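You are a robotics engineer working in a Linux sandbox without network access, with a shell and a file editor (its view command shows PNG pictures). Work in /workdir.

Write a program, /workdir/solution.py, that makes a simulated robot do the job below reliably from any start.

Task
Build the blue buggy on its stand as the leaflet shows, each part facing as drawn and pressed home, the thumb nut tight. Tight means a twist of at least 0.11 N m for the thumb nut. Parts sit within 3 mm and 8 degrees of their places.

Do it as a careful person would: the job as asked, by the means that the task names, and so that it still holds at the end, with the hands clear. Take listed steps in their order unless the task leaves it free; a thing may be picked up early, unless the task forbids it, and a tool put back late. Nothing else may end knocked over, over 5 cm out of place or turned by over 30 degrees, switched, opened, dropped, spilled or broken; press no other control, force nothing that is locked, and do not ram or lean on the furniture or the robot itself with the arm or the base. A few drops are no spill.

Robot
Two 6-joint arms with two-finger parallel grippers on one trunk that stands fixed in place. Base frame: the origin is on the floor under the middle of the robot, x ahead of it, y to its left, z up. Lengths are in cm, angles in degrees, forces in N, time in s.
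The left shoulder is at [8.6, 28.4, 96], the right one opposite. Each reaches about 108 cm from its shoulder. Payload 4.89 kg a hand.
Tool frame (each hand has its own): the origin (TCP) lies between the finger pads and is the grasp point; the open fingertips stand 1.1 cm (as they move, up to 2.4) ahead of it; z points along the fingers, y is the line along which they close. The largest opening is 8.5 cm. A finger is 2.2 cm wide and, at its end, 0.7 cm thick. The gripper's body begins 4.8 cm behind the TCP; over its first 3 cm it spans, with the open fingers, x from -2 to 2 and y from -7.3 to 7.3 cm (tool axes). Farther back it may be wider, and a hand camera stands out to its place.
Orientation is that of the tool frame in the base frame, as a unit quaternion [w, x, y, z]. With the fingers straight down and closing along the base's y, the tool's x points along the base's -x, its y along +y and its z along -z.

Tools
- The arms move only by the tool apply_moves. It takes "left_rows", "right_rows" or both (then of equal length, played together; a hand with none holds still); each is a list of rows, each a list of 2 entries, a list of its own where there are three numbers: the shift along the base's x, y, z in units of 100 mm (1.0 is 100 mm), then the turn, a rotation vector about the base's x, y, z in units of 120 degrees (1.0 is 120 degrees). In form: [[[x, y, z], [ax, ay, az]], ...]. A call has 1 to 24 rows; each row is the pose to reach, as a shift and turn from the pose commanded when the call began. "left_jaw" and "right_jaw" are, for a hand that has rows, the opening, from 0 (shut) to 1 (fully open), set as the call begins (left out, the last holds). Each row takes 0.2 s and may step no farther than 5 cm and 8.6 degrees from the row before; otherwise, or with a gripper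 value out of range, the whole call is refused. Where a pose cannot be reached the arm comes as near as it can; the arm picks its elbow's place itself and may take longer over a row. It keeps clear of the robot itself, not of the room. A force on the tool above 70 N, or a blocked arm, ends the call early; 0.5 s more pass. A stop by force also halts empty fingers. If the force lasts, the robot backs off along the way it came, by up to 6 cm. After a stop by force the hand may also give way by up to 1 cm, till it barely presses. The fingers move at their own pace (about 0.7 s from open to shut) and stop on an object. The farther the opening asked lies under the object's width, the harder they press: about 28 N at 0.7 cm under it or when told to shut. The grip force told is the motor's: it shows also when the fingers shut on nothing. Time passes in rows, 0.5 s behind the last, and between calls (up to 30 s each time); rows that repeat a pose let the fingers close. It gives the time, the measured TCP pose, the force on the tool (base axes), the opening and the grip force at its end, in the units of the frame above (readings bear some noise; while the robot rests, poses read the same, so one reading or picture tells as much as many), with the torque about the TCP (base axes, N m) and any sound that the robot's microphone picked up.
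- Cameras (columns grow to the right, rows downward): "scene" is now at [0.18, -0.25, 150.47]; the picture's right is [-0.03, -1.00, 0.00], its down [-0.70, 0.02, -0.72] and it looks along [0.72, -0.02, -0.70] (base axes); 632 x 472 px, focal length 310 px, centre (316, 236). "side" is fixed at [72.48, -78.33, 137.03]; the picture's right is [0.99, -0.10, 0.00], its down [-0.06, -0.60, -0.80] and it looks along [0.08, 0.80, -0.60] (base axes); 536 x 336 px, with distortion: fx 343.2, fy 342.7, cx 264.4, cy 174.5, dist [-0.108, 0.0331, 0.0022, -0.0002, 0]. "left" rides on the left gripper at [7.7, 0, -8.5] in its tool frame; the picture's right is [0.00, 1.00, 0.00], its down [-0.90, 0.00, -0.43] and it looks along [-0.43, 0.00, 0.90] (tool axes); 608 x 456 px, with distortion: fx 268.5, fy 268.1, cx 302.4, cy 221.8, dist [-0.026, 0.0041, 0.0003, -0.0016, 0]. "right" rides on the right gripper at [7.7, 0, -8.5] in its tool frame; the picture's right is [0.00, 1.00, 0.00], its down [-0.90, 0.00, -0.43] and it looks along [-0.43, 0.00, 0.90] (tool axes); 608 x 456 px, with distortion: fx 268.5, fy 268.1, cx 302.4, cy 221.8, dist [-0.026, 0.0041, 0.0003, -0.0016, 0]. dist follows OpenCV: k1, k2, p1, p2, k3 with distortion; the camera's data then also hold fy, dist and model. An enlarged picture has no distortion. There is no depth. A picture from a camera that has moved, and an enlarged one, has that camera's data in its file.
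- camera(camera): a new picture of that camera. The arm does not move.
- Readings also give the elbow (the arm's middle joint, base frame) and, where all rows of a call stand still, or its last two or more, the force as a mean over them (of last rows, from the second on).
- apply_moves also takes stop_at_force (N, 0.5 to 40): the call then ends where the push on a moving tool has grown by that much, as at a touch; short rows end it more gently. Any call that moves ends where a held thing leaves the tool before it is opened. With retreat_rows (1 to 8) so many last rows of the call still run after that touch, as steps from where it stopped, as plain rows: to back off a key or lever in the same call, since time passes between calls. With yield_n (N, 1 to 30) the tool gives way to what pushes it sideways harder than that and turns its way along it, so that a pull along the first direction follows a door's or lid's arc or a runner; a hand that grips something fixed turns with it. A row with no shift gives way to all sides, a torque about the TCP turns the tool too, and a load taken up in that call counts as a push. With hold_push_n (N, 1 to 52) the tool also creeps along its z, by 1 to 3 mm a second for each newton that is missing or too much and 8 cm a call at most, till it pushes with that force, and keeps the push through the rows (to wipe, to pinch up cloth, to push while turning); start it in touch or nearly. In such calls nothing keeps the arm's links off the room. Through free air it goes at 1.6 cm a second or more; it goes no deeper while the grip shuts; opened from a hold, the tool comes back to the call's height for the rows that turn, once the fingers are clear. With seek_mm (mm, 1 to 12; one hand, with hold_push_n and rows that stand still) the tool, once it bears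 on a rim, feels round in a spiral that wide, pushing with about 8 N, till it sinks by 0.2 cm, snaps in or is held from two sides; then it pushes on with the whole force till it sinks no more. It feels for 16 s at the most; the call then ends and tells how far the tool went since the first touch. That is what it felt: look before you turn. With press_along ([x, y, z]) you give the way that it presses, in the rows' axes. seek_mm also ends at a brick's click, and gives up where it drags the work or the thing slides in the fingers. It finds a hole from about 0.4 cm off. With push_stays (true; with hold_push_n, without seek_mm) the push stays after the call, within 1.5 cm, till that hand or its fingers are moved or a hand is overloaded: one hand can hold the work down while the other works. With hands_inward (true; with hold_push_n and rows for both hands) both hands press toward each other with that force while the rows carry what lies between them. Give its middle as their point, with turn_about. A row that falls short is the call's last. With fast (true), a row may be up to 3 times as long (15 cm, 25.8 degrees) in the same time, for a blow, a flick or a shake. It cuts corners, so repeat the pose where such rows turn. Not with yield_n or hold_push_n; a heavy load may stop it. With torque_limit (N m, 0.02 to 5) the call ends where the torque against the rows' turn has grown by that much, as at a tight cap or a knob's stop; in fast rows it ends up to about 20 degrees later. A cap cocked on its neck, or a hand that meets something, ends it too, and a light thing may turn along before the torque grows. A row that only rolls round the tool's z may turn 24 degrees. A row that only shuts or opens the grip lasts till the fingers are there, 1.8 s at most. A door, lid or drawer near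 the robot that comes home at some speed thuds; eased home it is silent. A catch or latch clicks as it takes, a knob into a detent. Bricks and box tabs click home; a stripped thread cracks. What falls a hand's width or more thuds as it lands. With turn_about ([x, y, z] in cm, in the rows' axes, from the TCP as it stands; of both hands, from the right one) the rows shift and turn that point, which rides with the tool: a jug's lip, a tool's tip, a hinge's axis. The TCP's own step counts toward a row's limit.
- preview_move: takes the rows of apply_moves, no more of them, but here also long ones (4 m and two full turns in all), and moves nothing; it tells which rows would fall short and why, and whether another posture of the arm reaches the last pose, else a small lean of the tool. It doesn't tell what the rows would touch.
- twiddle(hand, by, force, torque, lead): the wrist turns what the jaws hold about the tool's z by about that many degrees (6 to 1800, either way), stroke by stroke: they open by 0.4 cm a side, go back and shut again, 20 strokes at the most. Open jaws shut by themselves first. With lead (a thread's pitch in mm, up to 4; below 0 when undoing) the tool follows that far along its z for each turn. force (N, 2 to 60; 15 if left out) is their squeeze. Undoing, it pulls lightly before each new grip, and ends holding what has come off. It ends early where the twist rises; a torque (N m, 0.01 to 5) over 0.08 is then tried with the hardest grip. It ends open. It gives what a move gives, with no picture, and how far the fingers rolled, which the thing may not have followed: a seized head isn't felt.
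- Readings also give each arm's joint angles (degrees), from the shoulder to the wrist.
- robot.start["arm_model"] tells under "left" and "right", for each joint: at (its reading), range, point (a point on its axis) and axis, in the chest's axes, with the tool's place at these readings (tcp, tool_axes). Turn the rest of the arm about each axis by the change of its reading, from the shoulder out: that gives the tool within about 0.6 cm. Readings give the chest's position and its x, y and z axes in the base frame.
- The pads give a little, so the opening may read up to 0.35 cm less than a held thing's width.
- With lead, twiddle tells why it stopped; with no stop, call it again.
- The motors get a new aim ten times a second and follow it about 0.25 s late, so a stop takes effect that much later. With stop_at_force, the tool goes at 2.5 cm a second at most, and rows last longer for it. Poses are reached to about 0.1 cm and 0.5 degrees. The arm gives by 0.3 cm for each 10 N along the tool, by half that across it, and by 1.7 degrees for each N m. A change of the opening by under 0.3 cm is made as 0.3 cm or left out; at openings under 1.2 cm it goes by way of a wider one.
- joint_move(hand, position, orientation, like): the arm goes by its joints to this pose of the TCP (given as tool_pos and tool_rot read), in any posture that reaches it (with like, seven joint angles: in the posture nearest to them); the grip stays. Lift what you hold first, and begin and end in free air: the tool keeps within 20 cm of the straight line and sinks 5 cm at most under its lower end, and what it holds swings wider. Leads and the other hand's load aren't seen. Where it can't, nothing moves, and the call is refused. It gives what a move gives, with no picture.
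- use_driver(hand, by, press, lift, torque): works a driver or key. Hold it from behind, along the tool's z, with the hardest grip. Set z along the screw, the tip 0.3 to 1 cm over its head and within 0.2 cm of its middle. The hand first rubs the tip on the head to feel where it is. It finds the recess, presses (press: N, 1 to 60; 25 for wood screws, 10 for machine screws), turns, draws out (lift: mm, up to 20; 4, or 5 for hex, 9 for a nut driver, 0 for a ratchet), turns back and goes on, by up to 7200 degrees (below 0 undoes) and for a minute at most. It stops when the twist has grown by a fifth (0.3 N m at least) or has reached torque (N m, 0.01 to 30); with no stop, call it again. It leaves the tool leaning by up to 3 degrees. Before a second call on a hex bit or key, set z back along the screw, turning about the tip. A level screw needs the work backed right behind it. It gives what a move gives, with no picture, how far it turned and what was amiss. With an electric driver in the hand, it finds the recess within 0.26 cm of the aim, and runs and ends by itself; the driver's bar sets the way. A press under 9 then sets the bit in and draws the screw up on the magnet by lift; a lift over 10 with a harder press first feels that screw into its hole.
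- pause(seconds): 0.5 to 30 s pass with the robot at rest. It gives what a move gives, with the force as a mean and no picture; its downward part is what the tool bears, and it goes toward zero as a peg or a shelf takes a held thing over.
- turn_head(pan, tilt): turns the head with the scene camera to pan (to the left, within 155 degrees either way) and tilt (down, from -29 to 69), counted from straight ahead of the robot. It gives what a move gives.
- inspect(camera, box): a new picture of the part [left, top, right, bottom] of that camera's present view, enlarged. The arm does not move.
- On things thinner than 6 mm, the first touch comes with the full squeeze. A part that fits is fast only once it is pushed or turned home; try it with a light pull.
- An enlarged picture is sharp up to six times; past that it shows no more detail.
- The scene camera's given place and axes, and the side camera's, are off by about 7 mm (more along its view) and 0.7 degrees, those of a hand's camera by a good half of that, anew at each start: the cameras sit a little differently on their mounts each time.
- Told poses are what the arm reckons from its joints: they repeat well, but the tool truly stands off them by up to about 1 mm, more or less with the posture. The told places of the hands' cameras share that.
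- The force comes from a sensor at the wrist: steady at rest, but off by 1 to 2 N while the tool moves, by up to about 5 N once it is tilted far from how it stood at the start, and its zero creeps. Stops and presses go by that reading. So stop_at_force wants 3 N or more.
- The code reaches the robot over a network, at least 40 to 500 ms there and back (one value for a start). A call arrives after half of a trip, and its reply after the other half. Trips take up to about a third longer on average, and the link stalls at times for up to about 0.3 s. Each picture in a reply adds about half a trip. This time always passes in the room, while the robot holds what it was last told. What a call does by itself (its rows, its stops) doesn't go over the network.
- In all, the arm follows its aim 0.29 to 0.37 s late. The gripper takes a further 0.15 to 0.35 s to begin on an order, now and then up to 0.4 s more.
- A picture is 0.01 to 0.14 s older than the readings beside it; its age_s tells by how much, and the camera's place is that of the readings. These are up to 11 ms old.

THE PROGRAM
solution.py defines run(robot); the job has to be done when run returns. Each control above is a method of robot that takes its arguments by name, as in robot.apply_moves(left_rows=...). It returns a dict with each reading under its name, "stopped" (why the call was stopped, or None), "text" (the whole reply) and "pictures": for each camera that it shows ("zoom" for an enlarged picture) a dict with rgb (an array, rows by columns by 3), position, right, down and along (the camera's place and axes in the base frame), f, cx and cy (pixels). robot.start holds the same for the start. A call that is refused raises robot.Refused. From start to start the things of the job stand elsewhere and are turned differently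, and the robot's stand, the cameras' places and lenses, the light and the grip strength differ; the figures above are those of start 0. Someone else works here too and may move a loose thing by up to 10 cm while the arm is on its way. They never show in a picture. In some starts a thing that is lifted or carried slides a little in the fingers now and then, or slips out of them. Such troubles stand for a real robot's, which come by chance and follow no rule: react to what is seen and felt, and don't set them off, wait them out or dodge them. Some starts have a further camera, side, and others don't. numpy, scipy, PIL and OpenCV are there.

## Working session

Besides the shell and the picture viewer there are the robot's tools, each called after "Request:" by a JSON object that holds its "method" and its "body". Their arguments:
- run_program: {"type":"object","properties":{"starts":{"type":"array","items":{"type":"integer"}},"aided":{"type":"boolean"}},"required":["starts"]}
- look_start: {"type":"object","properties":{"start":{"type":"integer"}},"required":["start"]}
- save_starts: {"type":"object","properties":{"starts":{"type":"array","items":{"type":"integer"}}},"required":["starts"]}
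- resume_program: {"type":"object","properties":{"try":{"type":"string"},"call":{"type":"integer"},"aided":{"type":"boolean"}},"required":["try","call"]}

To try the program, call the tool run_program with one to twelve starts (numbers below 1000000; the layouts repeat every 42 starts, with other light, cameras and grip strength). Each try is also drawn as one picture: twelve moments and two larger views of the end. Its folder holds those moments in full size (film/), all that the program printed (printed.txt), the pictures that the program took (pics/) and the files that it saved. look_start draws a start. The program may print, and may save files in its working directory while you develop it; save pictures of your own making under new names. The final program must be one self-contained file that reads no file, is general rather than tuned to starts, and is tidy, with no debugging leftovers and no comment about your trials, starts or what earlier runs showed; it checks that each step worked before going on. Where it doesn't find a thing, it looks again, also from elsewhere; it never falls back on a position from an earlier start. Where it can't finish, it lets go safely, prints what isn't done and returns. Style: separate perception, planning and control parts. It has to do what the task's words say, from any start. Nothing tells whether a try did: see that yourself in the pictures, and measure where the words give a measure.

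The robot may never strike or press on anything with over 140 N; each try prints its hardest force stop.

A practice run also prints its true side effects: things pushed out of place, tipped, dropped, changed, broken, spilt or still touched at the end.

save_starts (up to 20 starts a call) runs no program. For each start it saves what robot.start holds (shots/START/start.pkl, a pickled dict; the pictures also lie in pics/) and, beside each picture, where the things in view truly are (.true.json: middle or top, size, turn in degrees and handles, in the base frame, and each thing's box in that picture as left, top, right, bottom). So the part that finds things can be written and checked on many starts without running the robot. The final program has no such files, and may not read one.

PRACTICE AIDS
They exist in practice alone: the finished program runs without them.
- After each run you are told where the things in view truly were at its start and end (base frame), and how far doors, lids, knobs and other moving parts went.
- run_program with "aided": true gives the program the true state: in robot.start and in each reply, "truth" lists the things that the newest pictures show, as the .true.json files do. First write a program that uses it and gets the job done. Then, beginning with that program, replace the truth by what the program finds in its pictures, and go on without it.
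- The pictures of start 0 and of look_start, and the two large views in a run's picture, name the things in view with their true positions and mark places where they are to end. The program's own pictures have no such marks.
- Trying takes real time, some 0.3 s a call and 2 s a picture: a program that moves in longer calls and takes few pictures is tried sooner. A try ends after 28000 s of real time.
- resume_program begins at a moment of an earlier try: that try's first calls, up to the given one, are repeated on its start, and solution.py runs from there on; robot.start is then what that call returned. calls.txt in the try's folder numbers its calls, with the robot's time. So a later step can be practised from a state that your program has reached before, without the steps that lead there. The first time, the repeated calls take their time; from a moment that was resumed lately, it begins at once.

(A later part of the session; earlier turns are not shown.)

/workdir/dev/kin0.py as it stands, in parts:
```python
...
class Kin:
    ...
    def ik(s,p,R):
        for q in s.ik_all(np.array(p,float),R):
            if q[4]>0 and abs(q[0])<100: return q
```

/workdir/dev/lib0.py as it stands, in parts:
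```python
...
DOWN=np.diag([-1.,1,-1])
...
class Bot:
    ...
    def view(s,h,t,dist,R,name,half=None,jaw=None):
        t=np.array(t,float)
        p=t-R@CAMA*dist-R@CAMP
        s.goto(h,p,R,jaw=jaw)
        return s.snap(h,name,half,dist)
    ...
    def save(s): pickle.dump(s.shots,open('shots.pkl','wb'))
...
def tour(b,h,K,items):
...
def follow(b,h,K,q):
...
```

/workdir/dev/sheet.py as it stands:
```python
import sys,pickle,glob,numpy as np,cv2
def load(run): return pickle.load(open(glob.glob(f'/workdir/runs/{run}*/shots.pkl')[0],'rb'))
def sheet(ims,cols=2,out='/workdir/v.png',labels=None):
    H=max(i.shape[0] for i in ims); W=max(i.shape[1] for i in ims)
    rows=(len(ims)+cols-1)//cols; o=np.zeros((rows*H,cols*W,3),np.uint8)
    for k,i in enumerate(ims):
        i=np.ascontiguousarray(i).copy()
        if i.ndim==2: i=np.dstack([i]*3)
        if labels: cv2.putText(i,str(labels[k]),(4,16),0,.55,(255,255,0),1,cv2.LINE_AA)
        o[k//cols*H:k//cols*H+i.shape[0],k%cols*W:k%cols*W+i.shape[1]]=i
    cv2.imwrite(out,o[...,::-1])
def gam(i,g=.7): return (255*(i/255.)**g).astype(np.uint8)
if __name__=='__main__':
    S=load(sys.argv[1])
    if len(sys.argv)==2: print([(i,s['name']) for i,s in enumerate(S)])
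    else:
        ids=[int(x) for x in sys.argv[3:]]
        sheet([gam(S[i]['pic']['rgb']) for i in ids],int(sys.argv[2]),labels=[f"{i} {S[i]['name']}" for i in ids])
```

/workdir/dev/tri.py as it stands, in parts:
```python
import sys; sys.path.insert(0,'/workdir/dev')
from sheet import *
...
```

```bash
cd /workdir; cat > src/00_head.py <<'E'
"""Builds the blue buggy on its stand.

The file has six parts: geometry, the kit, perception, planning, control and the job.
Lengths are in cm, angles in degrees, forces in N. A pose is a 4 x 4 matrix.
"""
import itertools
from dataclasses import dataclass, field
from functools import lru_cache

import cv2
import numpy as np
from numpy.lib.stride_tricks import sliding_window_view
from scipy import ndimage
from scipy.optimize import least_squares
from scipy.spatial import ConvexHull
from scipy.spatial.transform import Rotation

E
cat > src/05_geometry.py <<'E'

# ======================================================================================
# Geometry
# ======================================================================================

X, Y, Z = np.eye(3)


def norm(v):
    return np.linalg.norm(v, axis=-1)


def unit(v):
    v = np.asarray(v, float)
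    return v / np.maximum(norm(v), 1e-12)[..., None]


def turn(axis, degrees):
    """The matrix that turns about a unit axis."""
    x, y, z = axis
    c, s = np.cos(np.radians(degrees)), np.sin(np.radians(degrees))
    t = 1 - c
    return np.array([[t * x * x + c, t * x * y - s * z, t * x * z + s * y],
                     [t * x * y + s * z, t * y * y + c, t * y * z - s * x],
                     [t * x * z - s * y, t * y * z + s * x, t * z * z + c]])


def rotvec(rot):
    return Rotation.from_matrix(rot).as_rotvec(degrees=True)


def from_rotvec(vector):
    return turn(unit(vector), norm(vector))


def angle(a, b):
    return np.degrees(np.arccos(np.clip(unit(a) @ unit(b), -1, 1)))


def shortest_turn(a, b):
    """The least rotation that takes direction a to direction b."""
    axis = np.cross(a, b)
    if norm(axis) < 1e-9:
        axis = np.cross(a, X if abs(unit(a)[0]) < 0.9 else Y)
    return turn(unit(axis), angle(a, b))


def swing(axis, a, b):
    """The angle about the axis from a to b."""
    a, b = a - axis * (a @ axis), b - axis * (b @ axis)
    return np.degrees(np.arctan2(axis @ np.cross(a, b), a @ b))


def pose(position=(0, 0, 0), rot=None):
    out = np.eye(4)
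    out[:3, 3] = position
    if rot is not None:
        out[:3, :3] = rot
    return out


def inverse(p):
    return pose(-p[:3, :3].T @ p[:3, 3], p[:3, :3].T)


def apply(p, points):
    return np.asarray(points) @ p[:3, :3].T + p[:3, 3]


def shifted(p, shift):
    return pose(p[:3, 3] + shift, p[:3, :3])


def twisted(p, twist):
    """The pose moved by a shift and turned about its own origin (radians, outer axes)."""
    return pose(p[:3, 3] + twist[:3], from_rotvec(np.degrees(twist[3:])) @ p[:3, :3])


def twist_between(a, b):
    return np.r_[b[:3, 3] - a[:3, 3], np.radians(rotvec(b[:3, :3] @ a[:3, :3].T))]


def apart(a, b):
    """Distance and angle between two poses."""
    twist = twist_between(a, b)
    return norm(twist[:3]), np.degrees(norm(twist[3:]))


def sphere_points(count):
    k = np.arange(count) + 0.5
    z, around = 1 - 2 * k / count, k * np.pi * (3 - 5 ** 0.5)
    return np.c_[np.sqrt(1 - z * z) * np.cos(around), np.sqrt(1 - z * z) * np.sin(around), z]


@dataclass
class Solid:
    """A convex piece: the hull of its corners, grown by the radius of its rounded edges."""
    corners: np.ndarray
    paint: str
    rounding: float = 0.0


def box(xs, ys, zs, paint, rounding=0.0):
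    spans = [(min(s) + rounding, max(s) - rounding) for s in (xs, ys, zs)]
    return Solid(np.array(list(itertools.product(*spans)), float), paint, rounding)


def about(middle, half):
    return middle - half, middle + half


def lathe(axis, centre, profile, paint, sides=20):
    """A solid of revolution about axis 0, 1 or 2; the profile lists (radius, place)."""
    around = np.arange(sides) * 2 * np.pi / sides
    ring = np.c_[np.cos(around), np.sin(around)] * (1 + 3.3 / sides ** 2)
    rings = [np.insert(centre + radius * ring, axis, place, axis=1) for radius, place in profile]
    return Solid(np.concatenate(rings), paint)


def walls(xs, ys, zs, thickness, paint):
    """Four walls whose outside spans xs and ys."""
    (x0, x1), (y0, y1) = sorted(xs), sorted(ys)
    return [box((x0, x1), (y0, y0 + thickness), zs, paint),
            box((x0, x1), (y1 - thickness, y1), zs, paint),
            box((x0, x0 + thickness), (y0 + thickness, y1 - thickness), zs, paint),
            box((x1 - thickness, x1), (y0 + thickness, y1 - thickness), zs, paint)]


def decal(face, outward=1):
    """The span of a printed mark through the face that it lies on."""
    return face - 0.06 * outward, face + 0.004 * outward


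class Shape:
    """A union of solids, sampled along its edges and over its skin."""

    CREASE = np.cos(np.radians(24))

    def __init__(self, solids, spacing=0.1):
        self.solids, self.spacing = solids, spacing
        self.paints = np.array([PAINTS.index(s.paint) for s in solids])
        self.roundings = np.array([s.rounding for s in solids])
        self.corners = np.concatenate([s.corners for s in solids])
        self.hulls = [ConvexHull(s.corners) for s in solids]
        planes = [h.equations[np.unique(h.equations.round(5), axis=0, return_index=True)[1]]
                  - [0, 0, 0, s.rounding] for h, s in zip(self.hulls, solids)]
        self.planes = np.concatenate(planes)
        self.first_plane = np.cumsum([0] + [len(p) for p in planes[:-1]])
        self._sample_edges()
        self._sample_skin()
        grow = np.repeat(self.roundings, [len(s.corners) for s in solids])[:, None]
        outer = np.concatenate([self.corners + grow * d for d in (X, Y, Z, -X, -Y, -Z)])
        self.outline = outer[ConvexHull(outer).vertices]
        self.middle = (self.outline.min(0) + self.outline.max(0)) / 2
        self.radius = norm(self.outline - self.middle).max()

    def depths(self, points):
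        """How far each point lies inside each solid."""
        heights = points @ self.planes[:, :3].T + self.planes[:, 3]
        return -np.maximum.reduceat(heights, self.first_plane, axis=1)

    def _paint_at(self, points, own):
        """The paint of another solid that holds each point, or -1."""
        inside = self.depths(points) > 0
        inside[np.arange(len(points)), own] = False
        return np.where(inside.any(1), self.paints[inside.argmax(1)], -1)

    def _sample_edges(self):
        rows, first = [], 0
        for own, hull in enumerate(self.hulls):
            for face, side in itertools.product(range(len(hull.simplices)), range(3)):
                other = hull.neighbors[face, side]
                a, b = hull.equations[face, :3], hull.equations[other, :3]
                if other < face or a @ b > 0.99999:
                    continue
                ends = np.delete(hull.simplices[face], side)
                length = norm(hull.points[ends[1]] - hull.points[ends[0]])
                count = int(length / self.spacing + (0.5 if length < 0.08 else 1))
                rows += [(*(ends + first), (k + 0.5) / count, own, *a, *b) for k in range(count)]
            first += len(hull.points)
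        rows = np.array(rows)
        ends, along, own = rows[:, :2].astype(int), rows[:, 2:3], rows[:, 3].astype(int)
        a, b = rows[:, 4:7], rows[:, 7:]
        points = self.corners[ends[:, 0]] * (1 - along) + self.corners[ends[:, 1]] * along
        grow = self.roundings[own][:, None]
        beyond = self._paint_at(points + unit(a + b) * (grow + 0.028), own)
        beside = [self._paint_at(points + p * grow + 0.028 * unit(p - q), own)
                  for p, q in ((a, b), (b, a))]
        buried = (beyond >= 0) & (beside[0] >= 0) & (beside[1] >= 0)
        seam = (beyond < 0) & ((beside[0] == self.paints[own]) | (beside[1] == self.paints[own]))
        keep = np.random.default_rng(0).permutation(np.flatnonzero(~buried & ~seam))
        self.edge_ends, self.edge_along = ends[keep], along[keep]
        self.edge_points, self.edge_solid = points[keep], own[keep]
        self.edge_faces = a[keep], b[keep]
        self.edge_ways = unit(np.cross(a, b))[keep]
        self.edge_border = (np.maximum(*beside) >= 0)[keep]
        self.edge_sharp = ((a * b).sum(1) < self.CREASE)[keep] & (grow[keep, 0] < 0.09)

    def _sample_skin(self):
        chance, rows = np.random.default_rng(1), []
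        for own, hull in enumerate(self.hulls):
            triangles = hull.points[hull.simplices]
            areas = norm(np.cross(triangles[:, 1] - triangles[:, 0],
                                  triangles[:, 2] - triangles[:, 0])) / 2
            count = int(areas.sum() / (2 * self.spacing) ** 2) + 1
            picks = chance.choice(len(areas), count, p=areas / areas.sum())
            points = np.einsum('nk,nkd->nd', chance.dirichlet((1, 1, 1), count), triangles[picks])
            normals = hull.equations[picks, :3]
            rows.append(np.c_[points + normals * self.roundings[own], normals, [own] * count])
        rows = chance.permutation(np.concatenate(rows))
        rows = rows[self._paint_at(rows[:, :3] + 0.002 * rows[:, 3:6], rows[:, 6].astype(int)) < 0]
        self.skin_points, self.skin_normals = rows[:, :3], rows[:, 3:6]
        self.skin_solid = rows[:, 6].astype(int)

    def hides(self, points, eye, own=None):
        """Which points the shape hides from the eye; a point's own solid doesn't count."""
        normals = self.planes[:, :3].astype(np.float32)
        heights = points.astype(np.float32) @ normals.T + (self.planes[:, 3] + 0.012).astype('f')
        slopes = (eye - points).astype(np.float32) @ normals.T + np.float32(1e-9)
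        crossing = -heights / slopes
        enter = np.maximum.reduceat(np.where(slopes < 0, crossing, 0), self.first_plane, axis=1)
        leave = np.minimum.reduceat(np.where(slopes > 0, crossing, 1), self.first_plane, axis=1)
        hit = np.maximum(enter, 0) < leave
        if own is not None:
            hit[np.arange(len(points)), own] = False
        return hit.any(1)

    def contour(self, eye, most=500):
        """The edge samples seen from the eye: indices, places, sideways normals, weights."""
        a, b = self.edge_faces
        rays = unit(eye - self.edge_points)
        facing_a, facing_b = (rays * a).sum(1) > 0, (rays * b).sum(1) > 0
        rim = facing_a != facing_b
        across = np.cross(rays, self.edge_ways)
        drawn = (rim | (facing_a & self.edge_sharp)) & (norm(across) > 0.3)
        seen = np.flatnonzero(drawn)[:2 * most]
        outward, across = unit(a + b)[seen], unit(across[seen])
        across *= np.where((across * outward).sum(1) < 0, -1, 1)[:, None]
        points = self.edge_points[seen] + self.roundings[self.edge_solid[seen]][:, None] * \
            np.where(rim[seen, None], across, outward)
        free = np.flatnonzero(~self.hides(points, eye, self.edge_solid[seen]))[:most]
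        seen = seen[free]
        weights = np.where(rim[seen] | self.edge_border[seen], 1.0, 0.5)
        return seen, points[free], across[free], weights

    def skin(self, eye, most=300):
        """The skin samples seen from the eye, and their paints."""
        facing = (unit(eye - self.skin_points) * self.skin_normals).sum(1)
        seen = np.flatnonzero(facing > 0.25)[:2 * most]
        seen = seen[~self.hides(self.skin_points[seen], eye, self.skin_solid[seen])][:most]
        return self.skin_points[seen], self.paints[self.skin_solid[seen]]

E
cat > src/20_views.py <<'E'

# ======================================================================================
# Perception
# ======================================================================================

class Camera:
    """What is learnt about one camera: its error on its mount, and its colour cast."""

    def __init__(self):
        self.error = np.eye(4)
        self.white = None


class View:
    """An enlarged picture, with the things that may stand between it and what it shows."""

    def __init__(self, picture, camera, blockers=()):
        self.camera, self.blockers = camera, list(blockers)
        self.rgb = np.asarray(picture['rgb'], np.float32)
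        self.focal, self.centre = picture['f'], np.array([picture['cx'], picture['cy']]) - 0.5
        u, _, v = np.linalg.svd(np.array([picture[k] for k in ('right', 'down', 'along')]).T)
        self.told = pose(picture['position'], u @ v)
        self.size = np.array(self.rgb.shape[1::-1])
        self._paints = None

    @property
    def pose(self):
        return self.told @ self.camera.error

    @property
    def eye(self):
        return self.pose[:3, 3]

    def project(self, points):
        local = apply(inverse(self.pose), points)
        return local[..., :2] / np.maximum(local[..., 2:], 0.1) * self.focal + self.centre

    def on_level(self, pixels, height):
        """Where the rays through some pixels meet a level plane."""
        flat = (np.asarray(pixels, float) - self.centre) / self.focal
        rays = np.concatenate([flat, np.ones_like(flat[..., :1])], -1) @ self.pose[:3, :3].T
        return self.eye + rays * (height - self.eye[2]) / np.minimum(rays[..., 2:], -1e-3)

    def scale(self, point):
        """Pixels to the cm at a point."""
        return self.focal / max((point - self.eye) @ self.pose[:3, 2], 0.1)

    def shows(self, points, others=()):
        """Which points lie in the picture with no blocker or other thing before them."""
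        pixels = self.project(points)
        seen = np.all((pixels > 3) & (pixels < self.size - 4), axis=1)
        for shape, where in [*self.blockers, *others]:
            back = inverse(where)
            local, eye = apply(back, points), apply(back, self.eye)
            near = norm(np.cross(unit(local - eye), shape.middle - eye)) < shape.radius
            near = np.flatnonzero(near & seen)
            if len(near):
                seen[near] = ~shape.hides(local[near], eye)
        return seen

    def sample(self, pixels, image=None):
        pixels = pixels.astype(np.float32)
        return cv2.remap(self.rgb if image is None else image, pixels[..., 0], pixels[..., 1],
                         cv2.INTER_LINEAR, borderMode=cv2.BORDER_REPLICATE)


@dataclass
class EdgeHits:
    """Model edges in one view, and the steps in colour found on either side of them."""
    index: np.ndarray
    normals: np.ndarray
    levers: np.ndarray
    weights: np.ndarray
    offsets: np.ndarray
    strengths: np.ndarray
    pixel: float

    def match(self, twist, spread):
        """Each edge's likeliest offset after the twist, and how far to trust it."""
        moved = self.levers @ twist
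        spread = max(spread, 0.8 * self.pixel)
        odds = self.strengths * np.exp(-0.5 * ((self.offsets - moved[:, None]) / spread) ** 2)
        best = odds.argmax(1)[:, None]
        odds, offsets = (np.take_along_axis(v, best, 1)[:, 0] for v in (odds, self.offsets))
        return offsets, self.weights * odds


def find_edges(view, shape, where, reach, others=(), most=400):
    """Looks for steps in colour within reach of the shape's edges."""
    index, points, normals, weights = shape.contour(apply(inverse(where), view.eye), most)
    points, normals = apply(where, points), normals @ where[:3, :3].T
    seen = view.shows(points, others) & view.shows(points + 0.06 * normals, others)
    index, points, normals, weights = index[seen], points[seen], normals[seen], weights[seen]
    levers = np.c_[normals, np.cross(points - where[:3, 3], normals)]
    pixel = 1 / view.scale(apply(where, shape.middle))
    if not len(points):
        return EdgeHits(index, normals, levers, weights, np.zeros((0, 1)), np.zeros((0, 1)), pixel)
    step = max(0.75 * pixel, reach / 22)
    offsets = np.arange(-int(reach / step) - 4, int(reach / step) + 5) * step
    at = view.project(points)
    across = (view.project(points + 0.01 * normals) - at) / 0.01
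    along = unit(across) @ [[0, 1], [-1, 0]] * 1.5
    lines = at[:, None] + offsets[None, :, None] * across[:, None]
    colours = sum(view.sample(lines + k * along[:, None]) for k in (-1, 0, 1)) / 3
    fine = ndimage.gaussian_filter1d(colours, 1.1, axis=1, order=1, mode='nearest')
    level = ndimage.gaussian_filter1d(colours.mean(2), 3, axis=1, mode='nearest')
    slope = norm(fine)
    left, middle, right = slope[:, :-2], slope[:, 1:-1], slope[:, 2:]
    peak = (middle > left) & (middle >= right)
    between = 0.5 * (left - right) / np.minimum(left - 2 * middle + right, -1e-6)
    contrast = np.maximum(middle - 1.2, 0) / (level[:, 1:-1] + 40)
    strengths = np.where(peak, contrast / (contrast + 0.025), 0)
    top = np.argsort(-strengths, axis=1)[:, :6]
    places = np.take_along_axis(offsets[1:-1] + step * np.clip(between, -1, 1), top, 1)
    return EdgeHits(index, normals, levers, weights, places,
                    np.take_along_axis(strengths, top, 1), pixel)


@dataclass
class Fit:
    """A pose found in pictures, how well it fits, and how sharply they fix it."""
    pose: np.ndarray
    edges: float
    information: np.ndarray
    seen: int
    paint: float = 0.0


def refine(views, shape, where, spread=0.2, prior=None, others=(), most=400):
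    """Fits the shape's edges to the pictures, starting from a pose about spread off.

    The prior is a pose and the information matrix of a twist away from it.
    """
    loose = np.diag([1.0] * 3 + [shape.radius ** 2] * 3)
    spreads = [s for s in (0.3, 0.18, 0.1) if s <= spread] + [0.055, 0.035]
    for wide in spreads:
        hits = [find_edges(v, shape, where, 2.5 * wide, others, most) for v in views]
        levers = np.concatenate([h.levers for h in hits])
        twist = np.zeros(6)
        for narrow in np.linspace(1, 0.6, 5) * wide:
            offsets, trust = np.concatenate([h.match(twist, narrow) for h in hits], axis=1)
            information = (levers.T * trust) @ levers / 0.15 ** 2
            matrix, vector = information + 4 * loose, levers.T @ (trust * offsets) / 0.15 ** 2
            if prior is not None:
                matrix, vector = matrix + prior[1], vector + prior[1] @ twist_between(where, prior[0])
            twist = np.linalg.solve(matrix, vector)
        where = twisted(where, twist)
    found = sum(h.match(twist, 0.035)[1].sum() for h in hits)
    return Fit(where, found / max(sum(h.weights.sum() for h in hits), 20), information, len(levers))

E
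cat > dev/models0.py <<'E'
PAINTS=['table','card','pink','black','white','silver','red','orange','yellow','green','teal','blue','wood','gold']
class P(dict):
    def __call__(s,k,v): return s.setdefault(k,v)
def chassis(p):
    L,W=10,5
    c1,c2=p('c1',3.8),p('c2',9.3); t=p('t',.3)
    pts=[(x,s*y,z) for x,y in((-L,c1),(-c2,W),(L,W)) for s in(1,-1) for z in(0,-t)]
    o=[Solid(np.array(pts,float),'blue')]
    for s in(1,-1):
        o+=walls((p('cr0',-.57),p('cr1',6.4)),(s*p('cry0',2.5),s*p('cry1',4.98)),(0,p('crz',.66)),p('crw',.25),'black')
        o+=walls(about(p('lx',-8.5),p('lh',.55)),about(s*p('ly',3.8),p('lh',.55)),(0,p('lz',1.)),p('lw',.23),'black')
        for x in(p('sx0',-4.6),p('sx1',-2.8)):
            o+=[lathe(2,(x,s*p('sy',2.45)),[(p('sr',.3),0),(p('sr',.3),p('sz',.7))],'white',16),lathe(2,(x,s*p('sy',2.45)),[(p('pr',.14),p('sz',.7)),(p('pr',.14),p('pz0',1.05)),(p('pr1',.07),p('pz',1.3))],'white',16)]
    o+=[box(about(p('snx',-8.5),p('snt',.13)),about(0,p('snw',.53)),(0,p('snz',.85)),'black')]
    o+=[box(about(p('rx',.5),p('rt',.13)),about(0,p('rw',.79)),(p('rbz',.33),p('rz',1.17)),'black'),box(about(p('rx',.5),p('rbt',.43)),about(0,p('rbw',1.)),(0,p('rbz',.33)),'black')]
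    px=p('px',3.9)
    o+=[box(about(px,p('ph',.5)),about(0,p('ph',.5)),(0,p('poz',2.7)),'black'),box(about(px,p('ph2',.4)),about(0,p('ph2',.4)),(p('poz',2.7),p('poz2',2.85)),'black'),
        lathe(2,(px,0),[(p('br',.25),p('poz2',2.85)),(p('br',.25),p('bz0',3.85)),(p('br1',.17),p('bz',4.))],'silver',16)]
    bx=p('bx',8.3)
    o+=walls(about(bx,p('bh',1.22)),about(0,p('bw',3.03)),(0,p('bzz',1.17)),p('bt',.22),'black')
    o+=[box(about(bx,p('rh',1.1)),(p('ry0',-3.12),p('ry1',-2.95)),(0,p('rzz',1.2)),'red')]
    o+=[box((p('w0',-4.2),p('w1',-3.2)),(p('w2',3.2),p('w3',4.65)),decal(0),'white')]
    my=p('my',3.8)
    o+=[box(about(bx,p('mt',.1)),about(s*my,p('ml',.35)),decal(0),'white') for s in(1,-1)]+[box((bx+s*p('mt',.1),bx+s*p('ml',.35)),about(-my,p('mt',.1)),decal(0),'white') for s in(1,-1)]
    return o
def motor(p): # right motor; origin on the shaft's axis, in the gearbox's middle plane
    w,h=p('w',.93),p('h',1.1); g0=p('g0',-2.6)
    return [box((g0,p('g1',1.)),about(0,w),about(0,h),'yellow',.08),
        box((p('c0',-4.75),g0),about(0,p('cw',.76)),about(0,p('ch',1.)),'silver',.5),
        box((p('s0',-4.95),g0),about(0,p('sw',.87)),about(0,p('sh',.3)),'white',.05),
        box((p('e0',-5.3),p('e1',-4.8)),about(0,p('ew',.72)),about(0,p('eh',.95)),'black',.2),
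        lathe(1,(0,0),[(p('r',.27),-w),(p('r',.27),p('y1',-2.1)),(p('r1',.17),p('y2',-2.25))],'white',16)]
def wheel(p): # right wheel; its outer face looks along -y
    w=p('w',1.)
    return [lathe(1,(0,0),[(p('r0',2.6),-w),(p('r',2.77),-p('w1',.8)),(p('r',2.77),p('w1',.8)),(p('r0',2.6),w)],'black',32),
        lathe(1,(0,0),[(p('rr',2.05),z) for z in decal(-w,-1)],'yellow',32),lathe(1,(0,0),[(p('rr',2.05),z) for z in decal(w,1)],'yellow',32)]
def clamp(p):
    l,w,h,q=p('l',4.7),p('w',1.),p('h',.4),p('q',.53)
    return [box((-w,w),(s*q,s*l),(-h,h),'white') for s in(1,-1)]+[box((s*q,s*w),(-q,q),(-h,h),'white') for s in(1,-1)]
def nut(p):
    return [lathe(2,(0,0),[(p('r',1.18),p('z0',-.5)),(p('r',1.18),.5)],'red',24),lathe(2,(0,0),[(p('r1',.7),p('z1',-1.)),(p('r1',.7),p('z0',-.5))],'red'),lathe(2,(0,0),[(p('rh',.26),z) for z in decal(.5)],'black',16)]
def lamp(p): # origin at the head's centre, lens to -x
    x=p('sx',0.1)
    return [lathe(0,(0,0),[(p('r0',.76),-.7),(p('r',.8),p('x1',.3)),(p('r1',.6),p('x2',.85))],'white'),lathe(0,(0,0),[(p('l0',.65),-.7),(p('l1',.45),p('x0',-.85))],'yellow'),
        box(about(x,p('f',.55)),about(0,p('fy',.55)),(p('z1',-1.25),p('z0',-.75)),'white',.03),box(about(x,p('s',.3)),about(0,p('sy',.3)),(p('z2',-2.),p('z1',-1.25)),'white')]
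def battery(p):
    w,l,h=p('w',.95),p('l',2.75),p('h',1.4)
    return [box((-w,w),(-l,l),(-h,h),'orange',.2),box(about(0,p('cw',.96)),(p('c0',-2.85),p('c1',-2.55)),(p('c2',.1),p('c3',1.41)),'red',.12),
        box(decal(-w,-1),about(p('ly',0),p('ll',2.15)),about(p('lz',0),p('lh',.95)),'white'),
        box(about(0,.085),about(p('m',2.),.29),decal(h),'white'),box(about(0,.085),about(-p('m',2.),.29),decal(h),'white')]+[box((s*.085,s*.29),about(-p('m',2.),.085),decal(h),'white') for s in(1,-1)]
def receiver(p):
    w,l,h=p('w',.7),p('l',1.3),p('h',.75)
    return [box((-w,w),(-l,l),(-h,h),'black',.08),box(about(0,p('hw',.125)),about(0,p('hl',.76)),(p('hz',-1.),-h),'black'),
        box(about(0,p('lw',.5)),(p('l0',-1.05),p('l1',.65)),decal(h),'white'),box(about(0,p('lw',.5)),(p('l1',.65),p('l2',1.05)),decal(h),'orange')]+[box(about(0,.032),about(.254*k,.032),(p('pz',-1.6),p('hz',-1.)),'gold') for k in np.arange(6)-2.5]
def sensor(p): # origin in the board's middle
    t=.08; l,h=p('l',2.25),p('h',1.); o=[box((-t,t),(-l,l),(-h,h),'teal'),box((t,p('bx',.23)),about(0,p('bl',1.7)),(p('b0',-.6),p('b1',.6)),'black')]
    for s in(1,-1):
        c=(s*p('cy',1.3),p('cz',0.)); o+=[lathe(0,c,[(p('r',.8),-t),(p('r',.8),p('x',-1.28))],'silver'),lathe(0,c,[(p('r1',.65),z) for z in decal(p('x',-1.28),-1)],'black')]
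    x=p('px',0)
    return o+[box(about(x,.125),about(0,p('hl',.51)),(p('hz',-1.3),-h),'black')]+[box(about(x,.032),about(.254*k,.032),(p('pz',-1.95),p('hz',-1.3)),'gold') for k in np.arange(4)-1.5]
def controller(p): # origin in the middle of the board's top
    w,l=p('w',2.1),p('l',2.8)
    o=[box((-w,w),(-l,l),(-.16,0),'green'),box(about(p('x0',-1.8),.125),(p('a0',-1.5),p('a1',1.55)),(0,p('z',.85)),'black'),box(about(p('x1',1.8),.125),(p('b0',-2.05),p('b1',2.05)),(0,p('z',.85)),'black'),
       box(about(p('ux',0),p('uw',.46)),(p('u0',1.65),p('u1',3.)),(0,p('uz',.6)),'silver'),box(about(p('cx',0),p('cw',.3)),(p('c0',-1.7),p('c1',.85)),(0,p('cz',.5)),'black'),lathe(2,(p('kx',1.),p('ky',1.)),[(.22,0),(.22,p('kz',.6))],'black',12)]
    return o+[lathe(2,(s*p('hx',.9),t*p('hy',2.45)),[(.16,z) for z in decal(0)],'black',12) for s in(1,-1) for t in(1,-1)]
def shield(p): # origin in the middle of the board's top
    w,l=p('w',2.1),p('l',2.6)
    o=[box((-w,w),(-l,l),(-.16,0),'red'),box(about(p('hx',0),p('hw',1.1)),(p('h0',-.35),p('h1',1.6)),(0,p('hz',1.1)),'black'),
       box(about(0,p('tw',1.25)),(p('t0',-2.35),p('t1',-1.6)),(0,p('tz0',.6)),'blue'),box(about(0,p('tw',1.25)),(p('t0',-2.35),p('t2',-1.85)),(p('tz0',.6),p('tz',.9)),'blue')]
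    o+=[lathe(2,(s*p('kx',1.),p('ky',-1.)),[(.22,0),(.22,p('kz',.7))],'black',12) for s in(1,-1)]
    for x,n,k in((-p('px',1.8),12,'a'),(p('px',1.8),16,'b')):
        o+=[box(about(x,.125),about(p(k,-.2),n*.127),(p('z0',-.41),-.16),'black'),box(about(x,.032),about(p(k,-.2),n*.127-.095),(p('z1',-1.),p('z0',-.41)),'gold')]
    return o
E
cat > dev/dims.py <<'E'
import sys,os,json; sys.path.insert(0,'/workdir/dev')
from sheet import *
for f in('00_head','05_geometry','20_views'): exec(open(f'/workdir/src/{f}.py').read())
exec(open('/workdir/dev/models0.py').read())
np.set_printoptions(precision=2,suppress=True,linewidth=200)
def overlay(v,items,k=1):
    im=gam(v.rgb.astype(np.uint8)).copy()
    for sh,T in items:
        _,pts,_,w=sh.contour(apply(inverse(T),v.eye),1500)
        for (a,b) in v.project(apply(T,pts)): cv2.circle(im,(int(a*16+8),int(b*16+8)),10,(0,255,0),-1,cv2.LINE_AA,4)
    return im
def fitdims(fn,p,groups,spreads=(.15,.1,.06,.04,.03,.03),cams=(),sig=.15,spacing=.08):
    """groups: list of [views, pose]; cams: cameras whose error is free"""
    fn(p); keys=list(p); p0=dict(p); n=len(keys); N=n+6*len(groups)+6*len(cams)
    for sp in spreads:
        sh=Shape(fn(p),spacing); dC=[]
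        for k in keys:
            q=P(p); q[k]+=1e-4; dC.append((np.concatenate([s.corners for s in fn(q)])-sh.corners)/1e-4)
        dC=np.array(dC); H=[]
        for g,(views,T) in enumerate(groups):
            for v in views:
                h=find_edges(v,sh,T,2.5*sp,most=1500)
                e,a=sh.edge_ends[h.index],sh.edge_along[h.index]
                J=np.zeros((len(e),N)); J[:,:n]=np.einsum('knd,nd->nk',dC[:,e[:,0]]*(1-a)+dC[:,e[:,1]]*a,h.normals@T[:3,:3])
                J[:,n+6*g:n+6*g+6]=h.levers
                if v.camera in cams:
                    c=n+6*len(groups)+6*cams.index(v.camera); R=v.pose[:3,:3]
                    J[:,c:c+3]=-h.normals@R; J[:,c+3:c+6]=-(h.levers[:,3:]+np.cross(T[:3,3]-v.eye,h.normals))@R
                h.levers=J; H.append(h)
        J=np.concatenate([h.levers for h in H]); x=np.zeros(N)
        for nar in np.linspace(1,.6,6)*sp:
            o,t=np.concatenate([h.match(x,nar) for h in H],axis=1)
            A=(J.T*t)@J/.1**2+np.diag([1/sig**2]*n+[1.]*(N-n)); b=J.T@(t*o)/.1**2; b[:n]+=np.array([p0[k]-p[k] for k in keys])/sig**2
            x=np.linalg.solve(A,b)
        for k,d in zip(keys,x): p[k]+=d
        for g,G in enumerate(groups): G[1]=twisted(G[1],x[n+6*g:n+6*g+6])
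        for c,C in enumerate(cams): C.error=C.error@twisted(np.eye(4),x[n+6*len(groups)+6*c:][:6])
    sd=np.sqrt(np.diag(np.linalg.inv(A)))
    print(fn.__name__,' '.join(f'{k}={p[k]:.3f}'+('?' if s>.04 else '') for k,s in zip(keys,sd)),'| match %.2f rms %.3f'%(t.sum()/sum(h.weights.sum() for h in H),np.sqrt((t*(o-J@x)**2).sum()/t.sum())))
    return Shape(fn(p),spacing)
def loadp(n):
    f=f'/workdir/dev/p_{n}.json'; return P(json.load(open(f))) if os.path.exists(f) else P()
def savep(n,p): json.dump(p,open(f'/workdir/dev/p_{n}.json','w'))
E
cat > dev/d1.py <<'E'
exec(open('/workdir/dev/dims.py').read())
S=load('005'); C=Camera(); d=np.load('dev/d_right.npy'); C.error=twisted(np.eye(4),d)
V=[View(s['pic'],C) for s in S[:12]]
p=P(); G=[[V,pose([78.2,-5.08,78.66])]]
import time; t=time.time()
sh=fitdims(chassis,p,G,cams=[C],spreads=(.1,.06,.04,.03,.03)); savep('chassis',p); np.save('dev/e_right.npy',C.error)
print(G[0][1][:3,3],rotvec(G[0][1][:3,:3]),C.error[:3,3],rotvec(C.error[:3,:3]),time.time()-t)
for v in V:
    t=time.time(); f=refine([v],sh,G[0][1],.1); print(twist_between(G[0][1],f.pose)*[1,1,1,57,57,57],round(f.edges,2),round(time.time()-t,2))
sheet([overlay(V[i],[(sh,G[0][1])]) for i in(0,2,5,10)],2)
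E
python3 dev/d1.py
```

```text
chassis c1=3.805? c2=9.306 t=0.313 cr0=-0.574 cr1=6.402 cry0=2.533 cry1=4.989 crz=0.663 crw=0.230 lx=-8.508 lh=0.565 ly=3.813 lz=0.986 lw=0.240 sx0=-4.603 sx1=-2.798 sy=2.459 sr=0.301 sz=0.789 pr=0.144 pz0=1.104? pr1=0.075? pz=1.302? snx=-8.509 snt=0.154 snw=0.544 snz=0.831 rx=0.514 rt=0.144 rw=0.800 rbz=0.271 rz=1.130 rbt=0.447 rbw=1.000 px=3.914 ph=0.495 poz=2.662 ph2=0.382 poz2=2.864 br=0.256 bz0=3.844? br1=0.150 bz=3.991 bx=8.319 bh=1.220 bw=3.083 bzz=1.169 bt=0.230 rh=1.106 ry0=-3.118 ry1=-2.876 rzz=1.185 w0=-4.194 w1=-3.206 w2=3.179 w3=4.653 my=3.808 mt=0.110 ml=0.371 | match 0.68 rms 0.014
[78.22 -5.09 78.64] [-0.04 -0.06 -0.09] [ 0.17 -0.23  0.34] [ 0.04 -0.16 -0.51] 2.1736252307891846
[ 0.01 -0.   -0.01 -0.08 -0.03 -0.01] 0.83 0.01
[-0.01 -0.01  0.   -0.07 -0.   -0.02] 0.79 0.02
[-0.02 -0.   -0.02 -0.04  0.06 -0.08] 0.78 0.02
[ 0.   -0.01  0.03 -0.02 -0.06 -0.02] 0.78 0.01
[-0.   -0.02  0.02 -0.07 -0.06 -0.01] 0.82 0.01
[-0.01 -0.01  0.03 -0.15  0.02 -0.04] 0.79 0.01
[-0.   -0.   -0.04  0.83  0.17 -0.01] 0.78 0.01
[-0.01 -0.01  0.02 -0.12 -0.05  0.04] 0.76 0.01
[-0.    0.02  0.03  0.07  0.47  0.01] 0.76 0.01
[ 0.   -0.    0.01  0.22  0.03  0.02] 0.72 0.01
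[ 0.    0.   -0.01  0.   -0.06 -0.06] 0.72 0.01
[ 0.01  0.01  0.01 -0.1   0.   -0.03] 0.69 0.02
```

View /workdir/v.png

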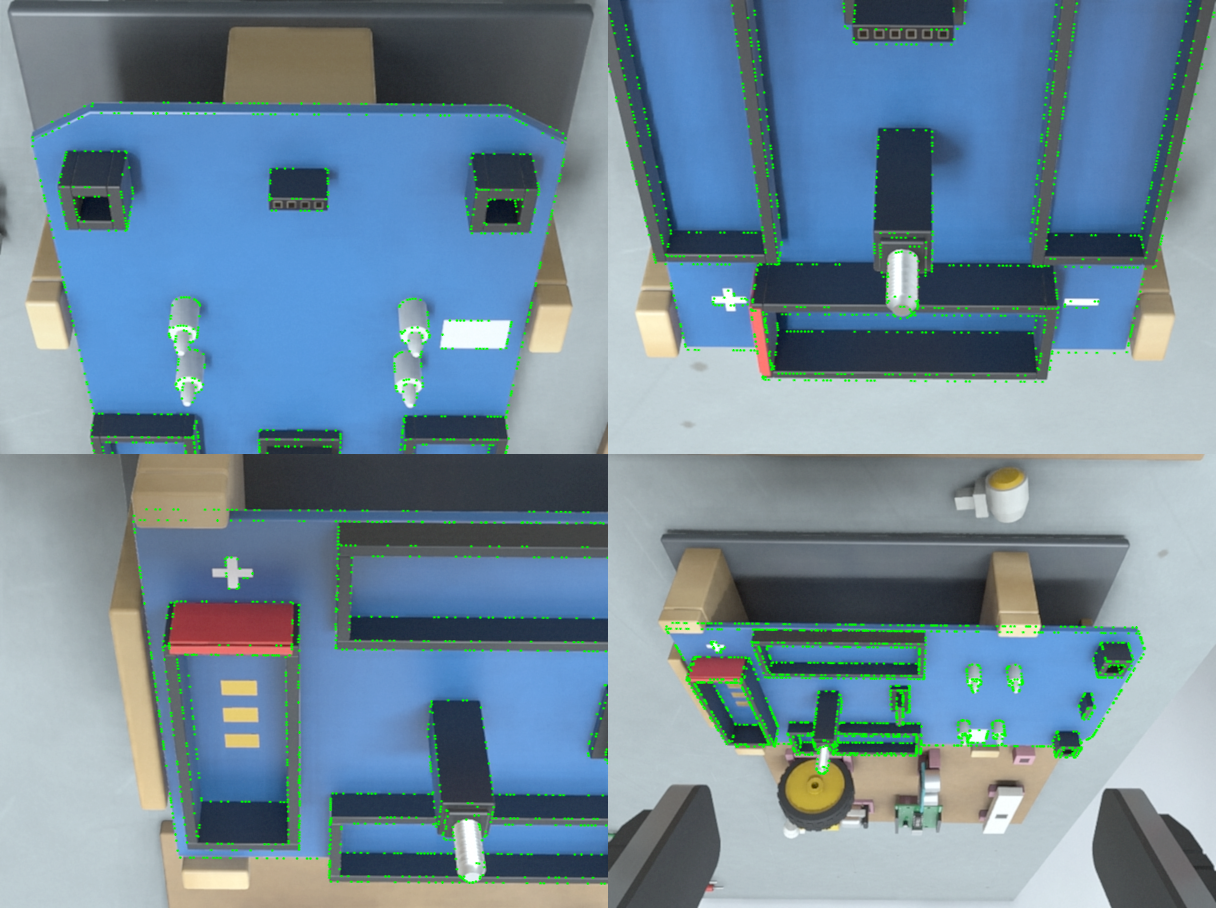

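```bash
cd /workdir; python3 - <<'E'
exec(open('/workdir/dev/dims.py').read())
np.set_printoptions(precision=4)
def q2R(q): return Rotation.from_quat([q[1],q[2],q[3],q[0]]).as_matrix()
S=load('005')
for h in('left','right'):
    M=[inverse(pose(*s['tool']))@View(s['pic'],None).told for s in S if s['hand']==h]
    print(np.mean(M,0)[:3], np.std(M,0)[:3,3])
M=[]
for s in range(28):
    d=pickle.load(open(f'shots/{s}/start.pkl','rb'))
    for h in('left','right'): M.append(inverse(pose(d[h+'_tool_pos'],q2R(d[h+'_tool_rot'])))@View(d['pictures'][h],None).told)
print(np.mean(M,0)[:3],np.std(M,0)[:3])
E
cat > dev/t2.py <<'E'
import time
def run(robot):
    t0=time.time()
    b=Bot(robot); st=robot.start
    K={h:Kin(st['arm_model'][h],np.array(st['chest position'])) for h in('left','right')}
    park={'left':[55,48,106],'right':[55,-48,106]}
    for h in K: follow(b,h,K[h],K[h].ik(park[h],DOWN))
    robot.turn_head(pan=0,tilt=42)
    r=robot.camera(camera='scene'); p=r['pictures']['scene']
    b.shots.append(dict(name='scene',hand='scene',pic=p,truth=r['truth']))
    def px(X):
        d=np.array(X)-p['position']; z=d@p['along']
        return np.array([d@p['right'],d@p['down']])/z*p['f']+[p['cx'],p['cy']],p['f']/z
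    T={}
    for t in r['truth']: T.setdefault(t['name'],[]).append(t['centre'])
    cx,cy=T['buggy chassis'][0][:2]
    for n,X,hw in(('C',[cx,cy,76],22),('L',[cx,cy+22,75],24),('R',[cx,cy-22,75],24)):
        c,k=px(X); w=hw*k
        r=robot.inspect(camera='scene',box=[int(c[0]-w),int(c[1]-.75*w),int(c[0]+w),int(c[1]+.75*w)])
        b.shots.append(dict(name=n,hand='scene',pic=r['pictures']['zoom'],truth=r['truth']))
    for h,s in(('right',1),('left',-1)):
        tour(b,h,K[h],[('ch',[cx-1,cy,79],11,28,[(s*100,15),(s*30,35),(s*10,0),(-s*50,20)])])
        items=[]; flip=0
        for n in T:
            for c in T[n]:
                if (cy-c[1])*s>4 and 'card' not in n:
                    V=[(s*(20+a),10) for a in (-60,0,60)][::1 if flip else -1]; flip^=1
                    items.append((n.split()[-1],c,6.5 if 'clamp' in n else 5.5,24,V))
        tour(b,h,K[h],items)
        tour(b,h,K[h],[('card',[cx-2,cy-20*s,75],18,36,[(s*60,10),(0,10)])])
        follow(b,h,K[h],K[h].ik(park[h],DOWN))
    b.save(); print('real',time.time()-t0,len(b.shots))
E
cat dev/lib0.py dev/kin0.py dev/t2.py > solution.py
```

```text
[[-0.0008 -0.9028 -0.4301  7.6719]
 [ 1.     -0.0006 -0.0007 -0.0122]
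 [ 0.0003 -0.4301  0.9028 -8.475 ]] [0.0276 0.0243 0.0146]
[[-0.0006 -0.9026 -0.4305  7.6963]
 [ 1.     -0.0006 -0.0001  0.0176]
 [-0.0001 -0.4305  0.9026 -8.4541]] [0.056  0.0291 0.0226]
[[ 0.     -0.9026 -0.4305  7.6955]
 [ 1.      0.0001 -0.0001  0.0052]
 [ 0.0002 -0.4305  0.9026 -8.4524]] [[0.0012 0.0004 0.0009 0.0586]
 [0.     0.0012 0.0009 0.0287]
 [0.0009 0.0009 0.0004 0.0294]]
```

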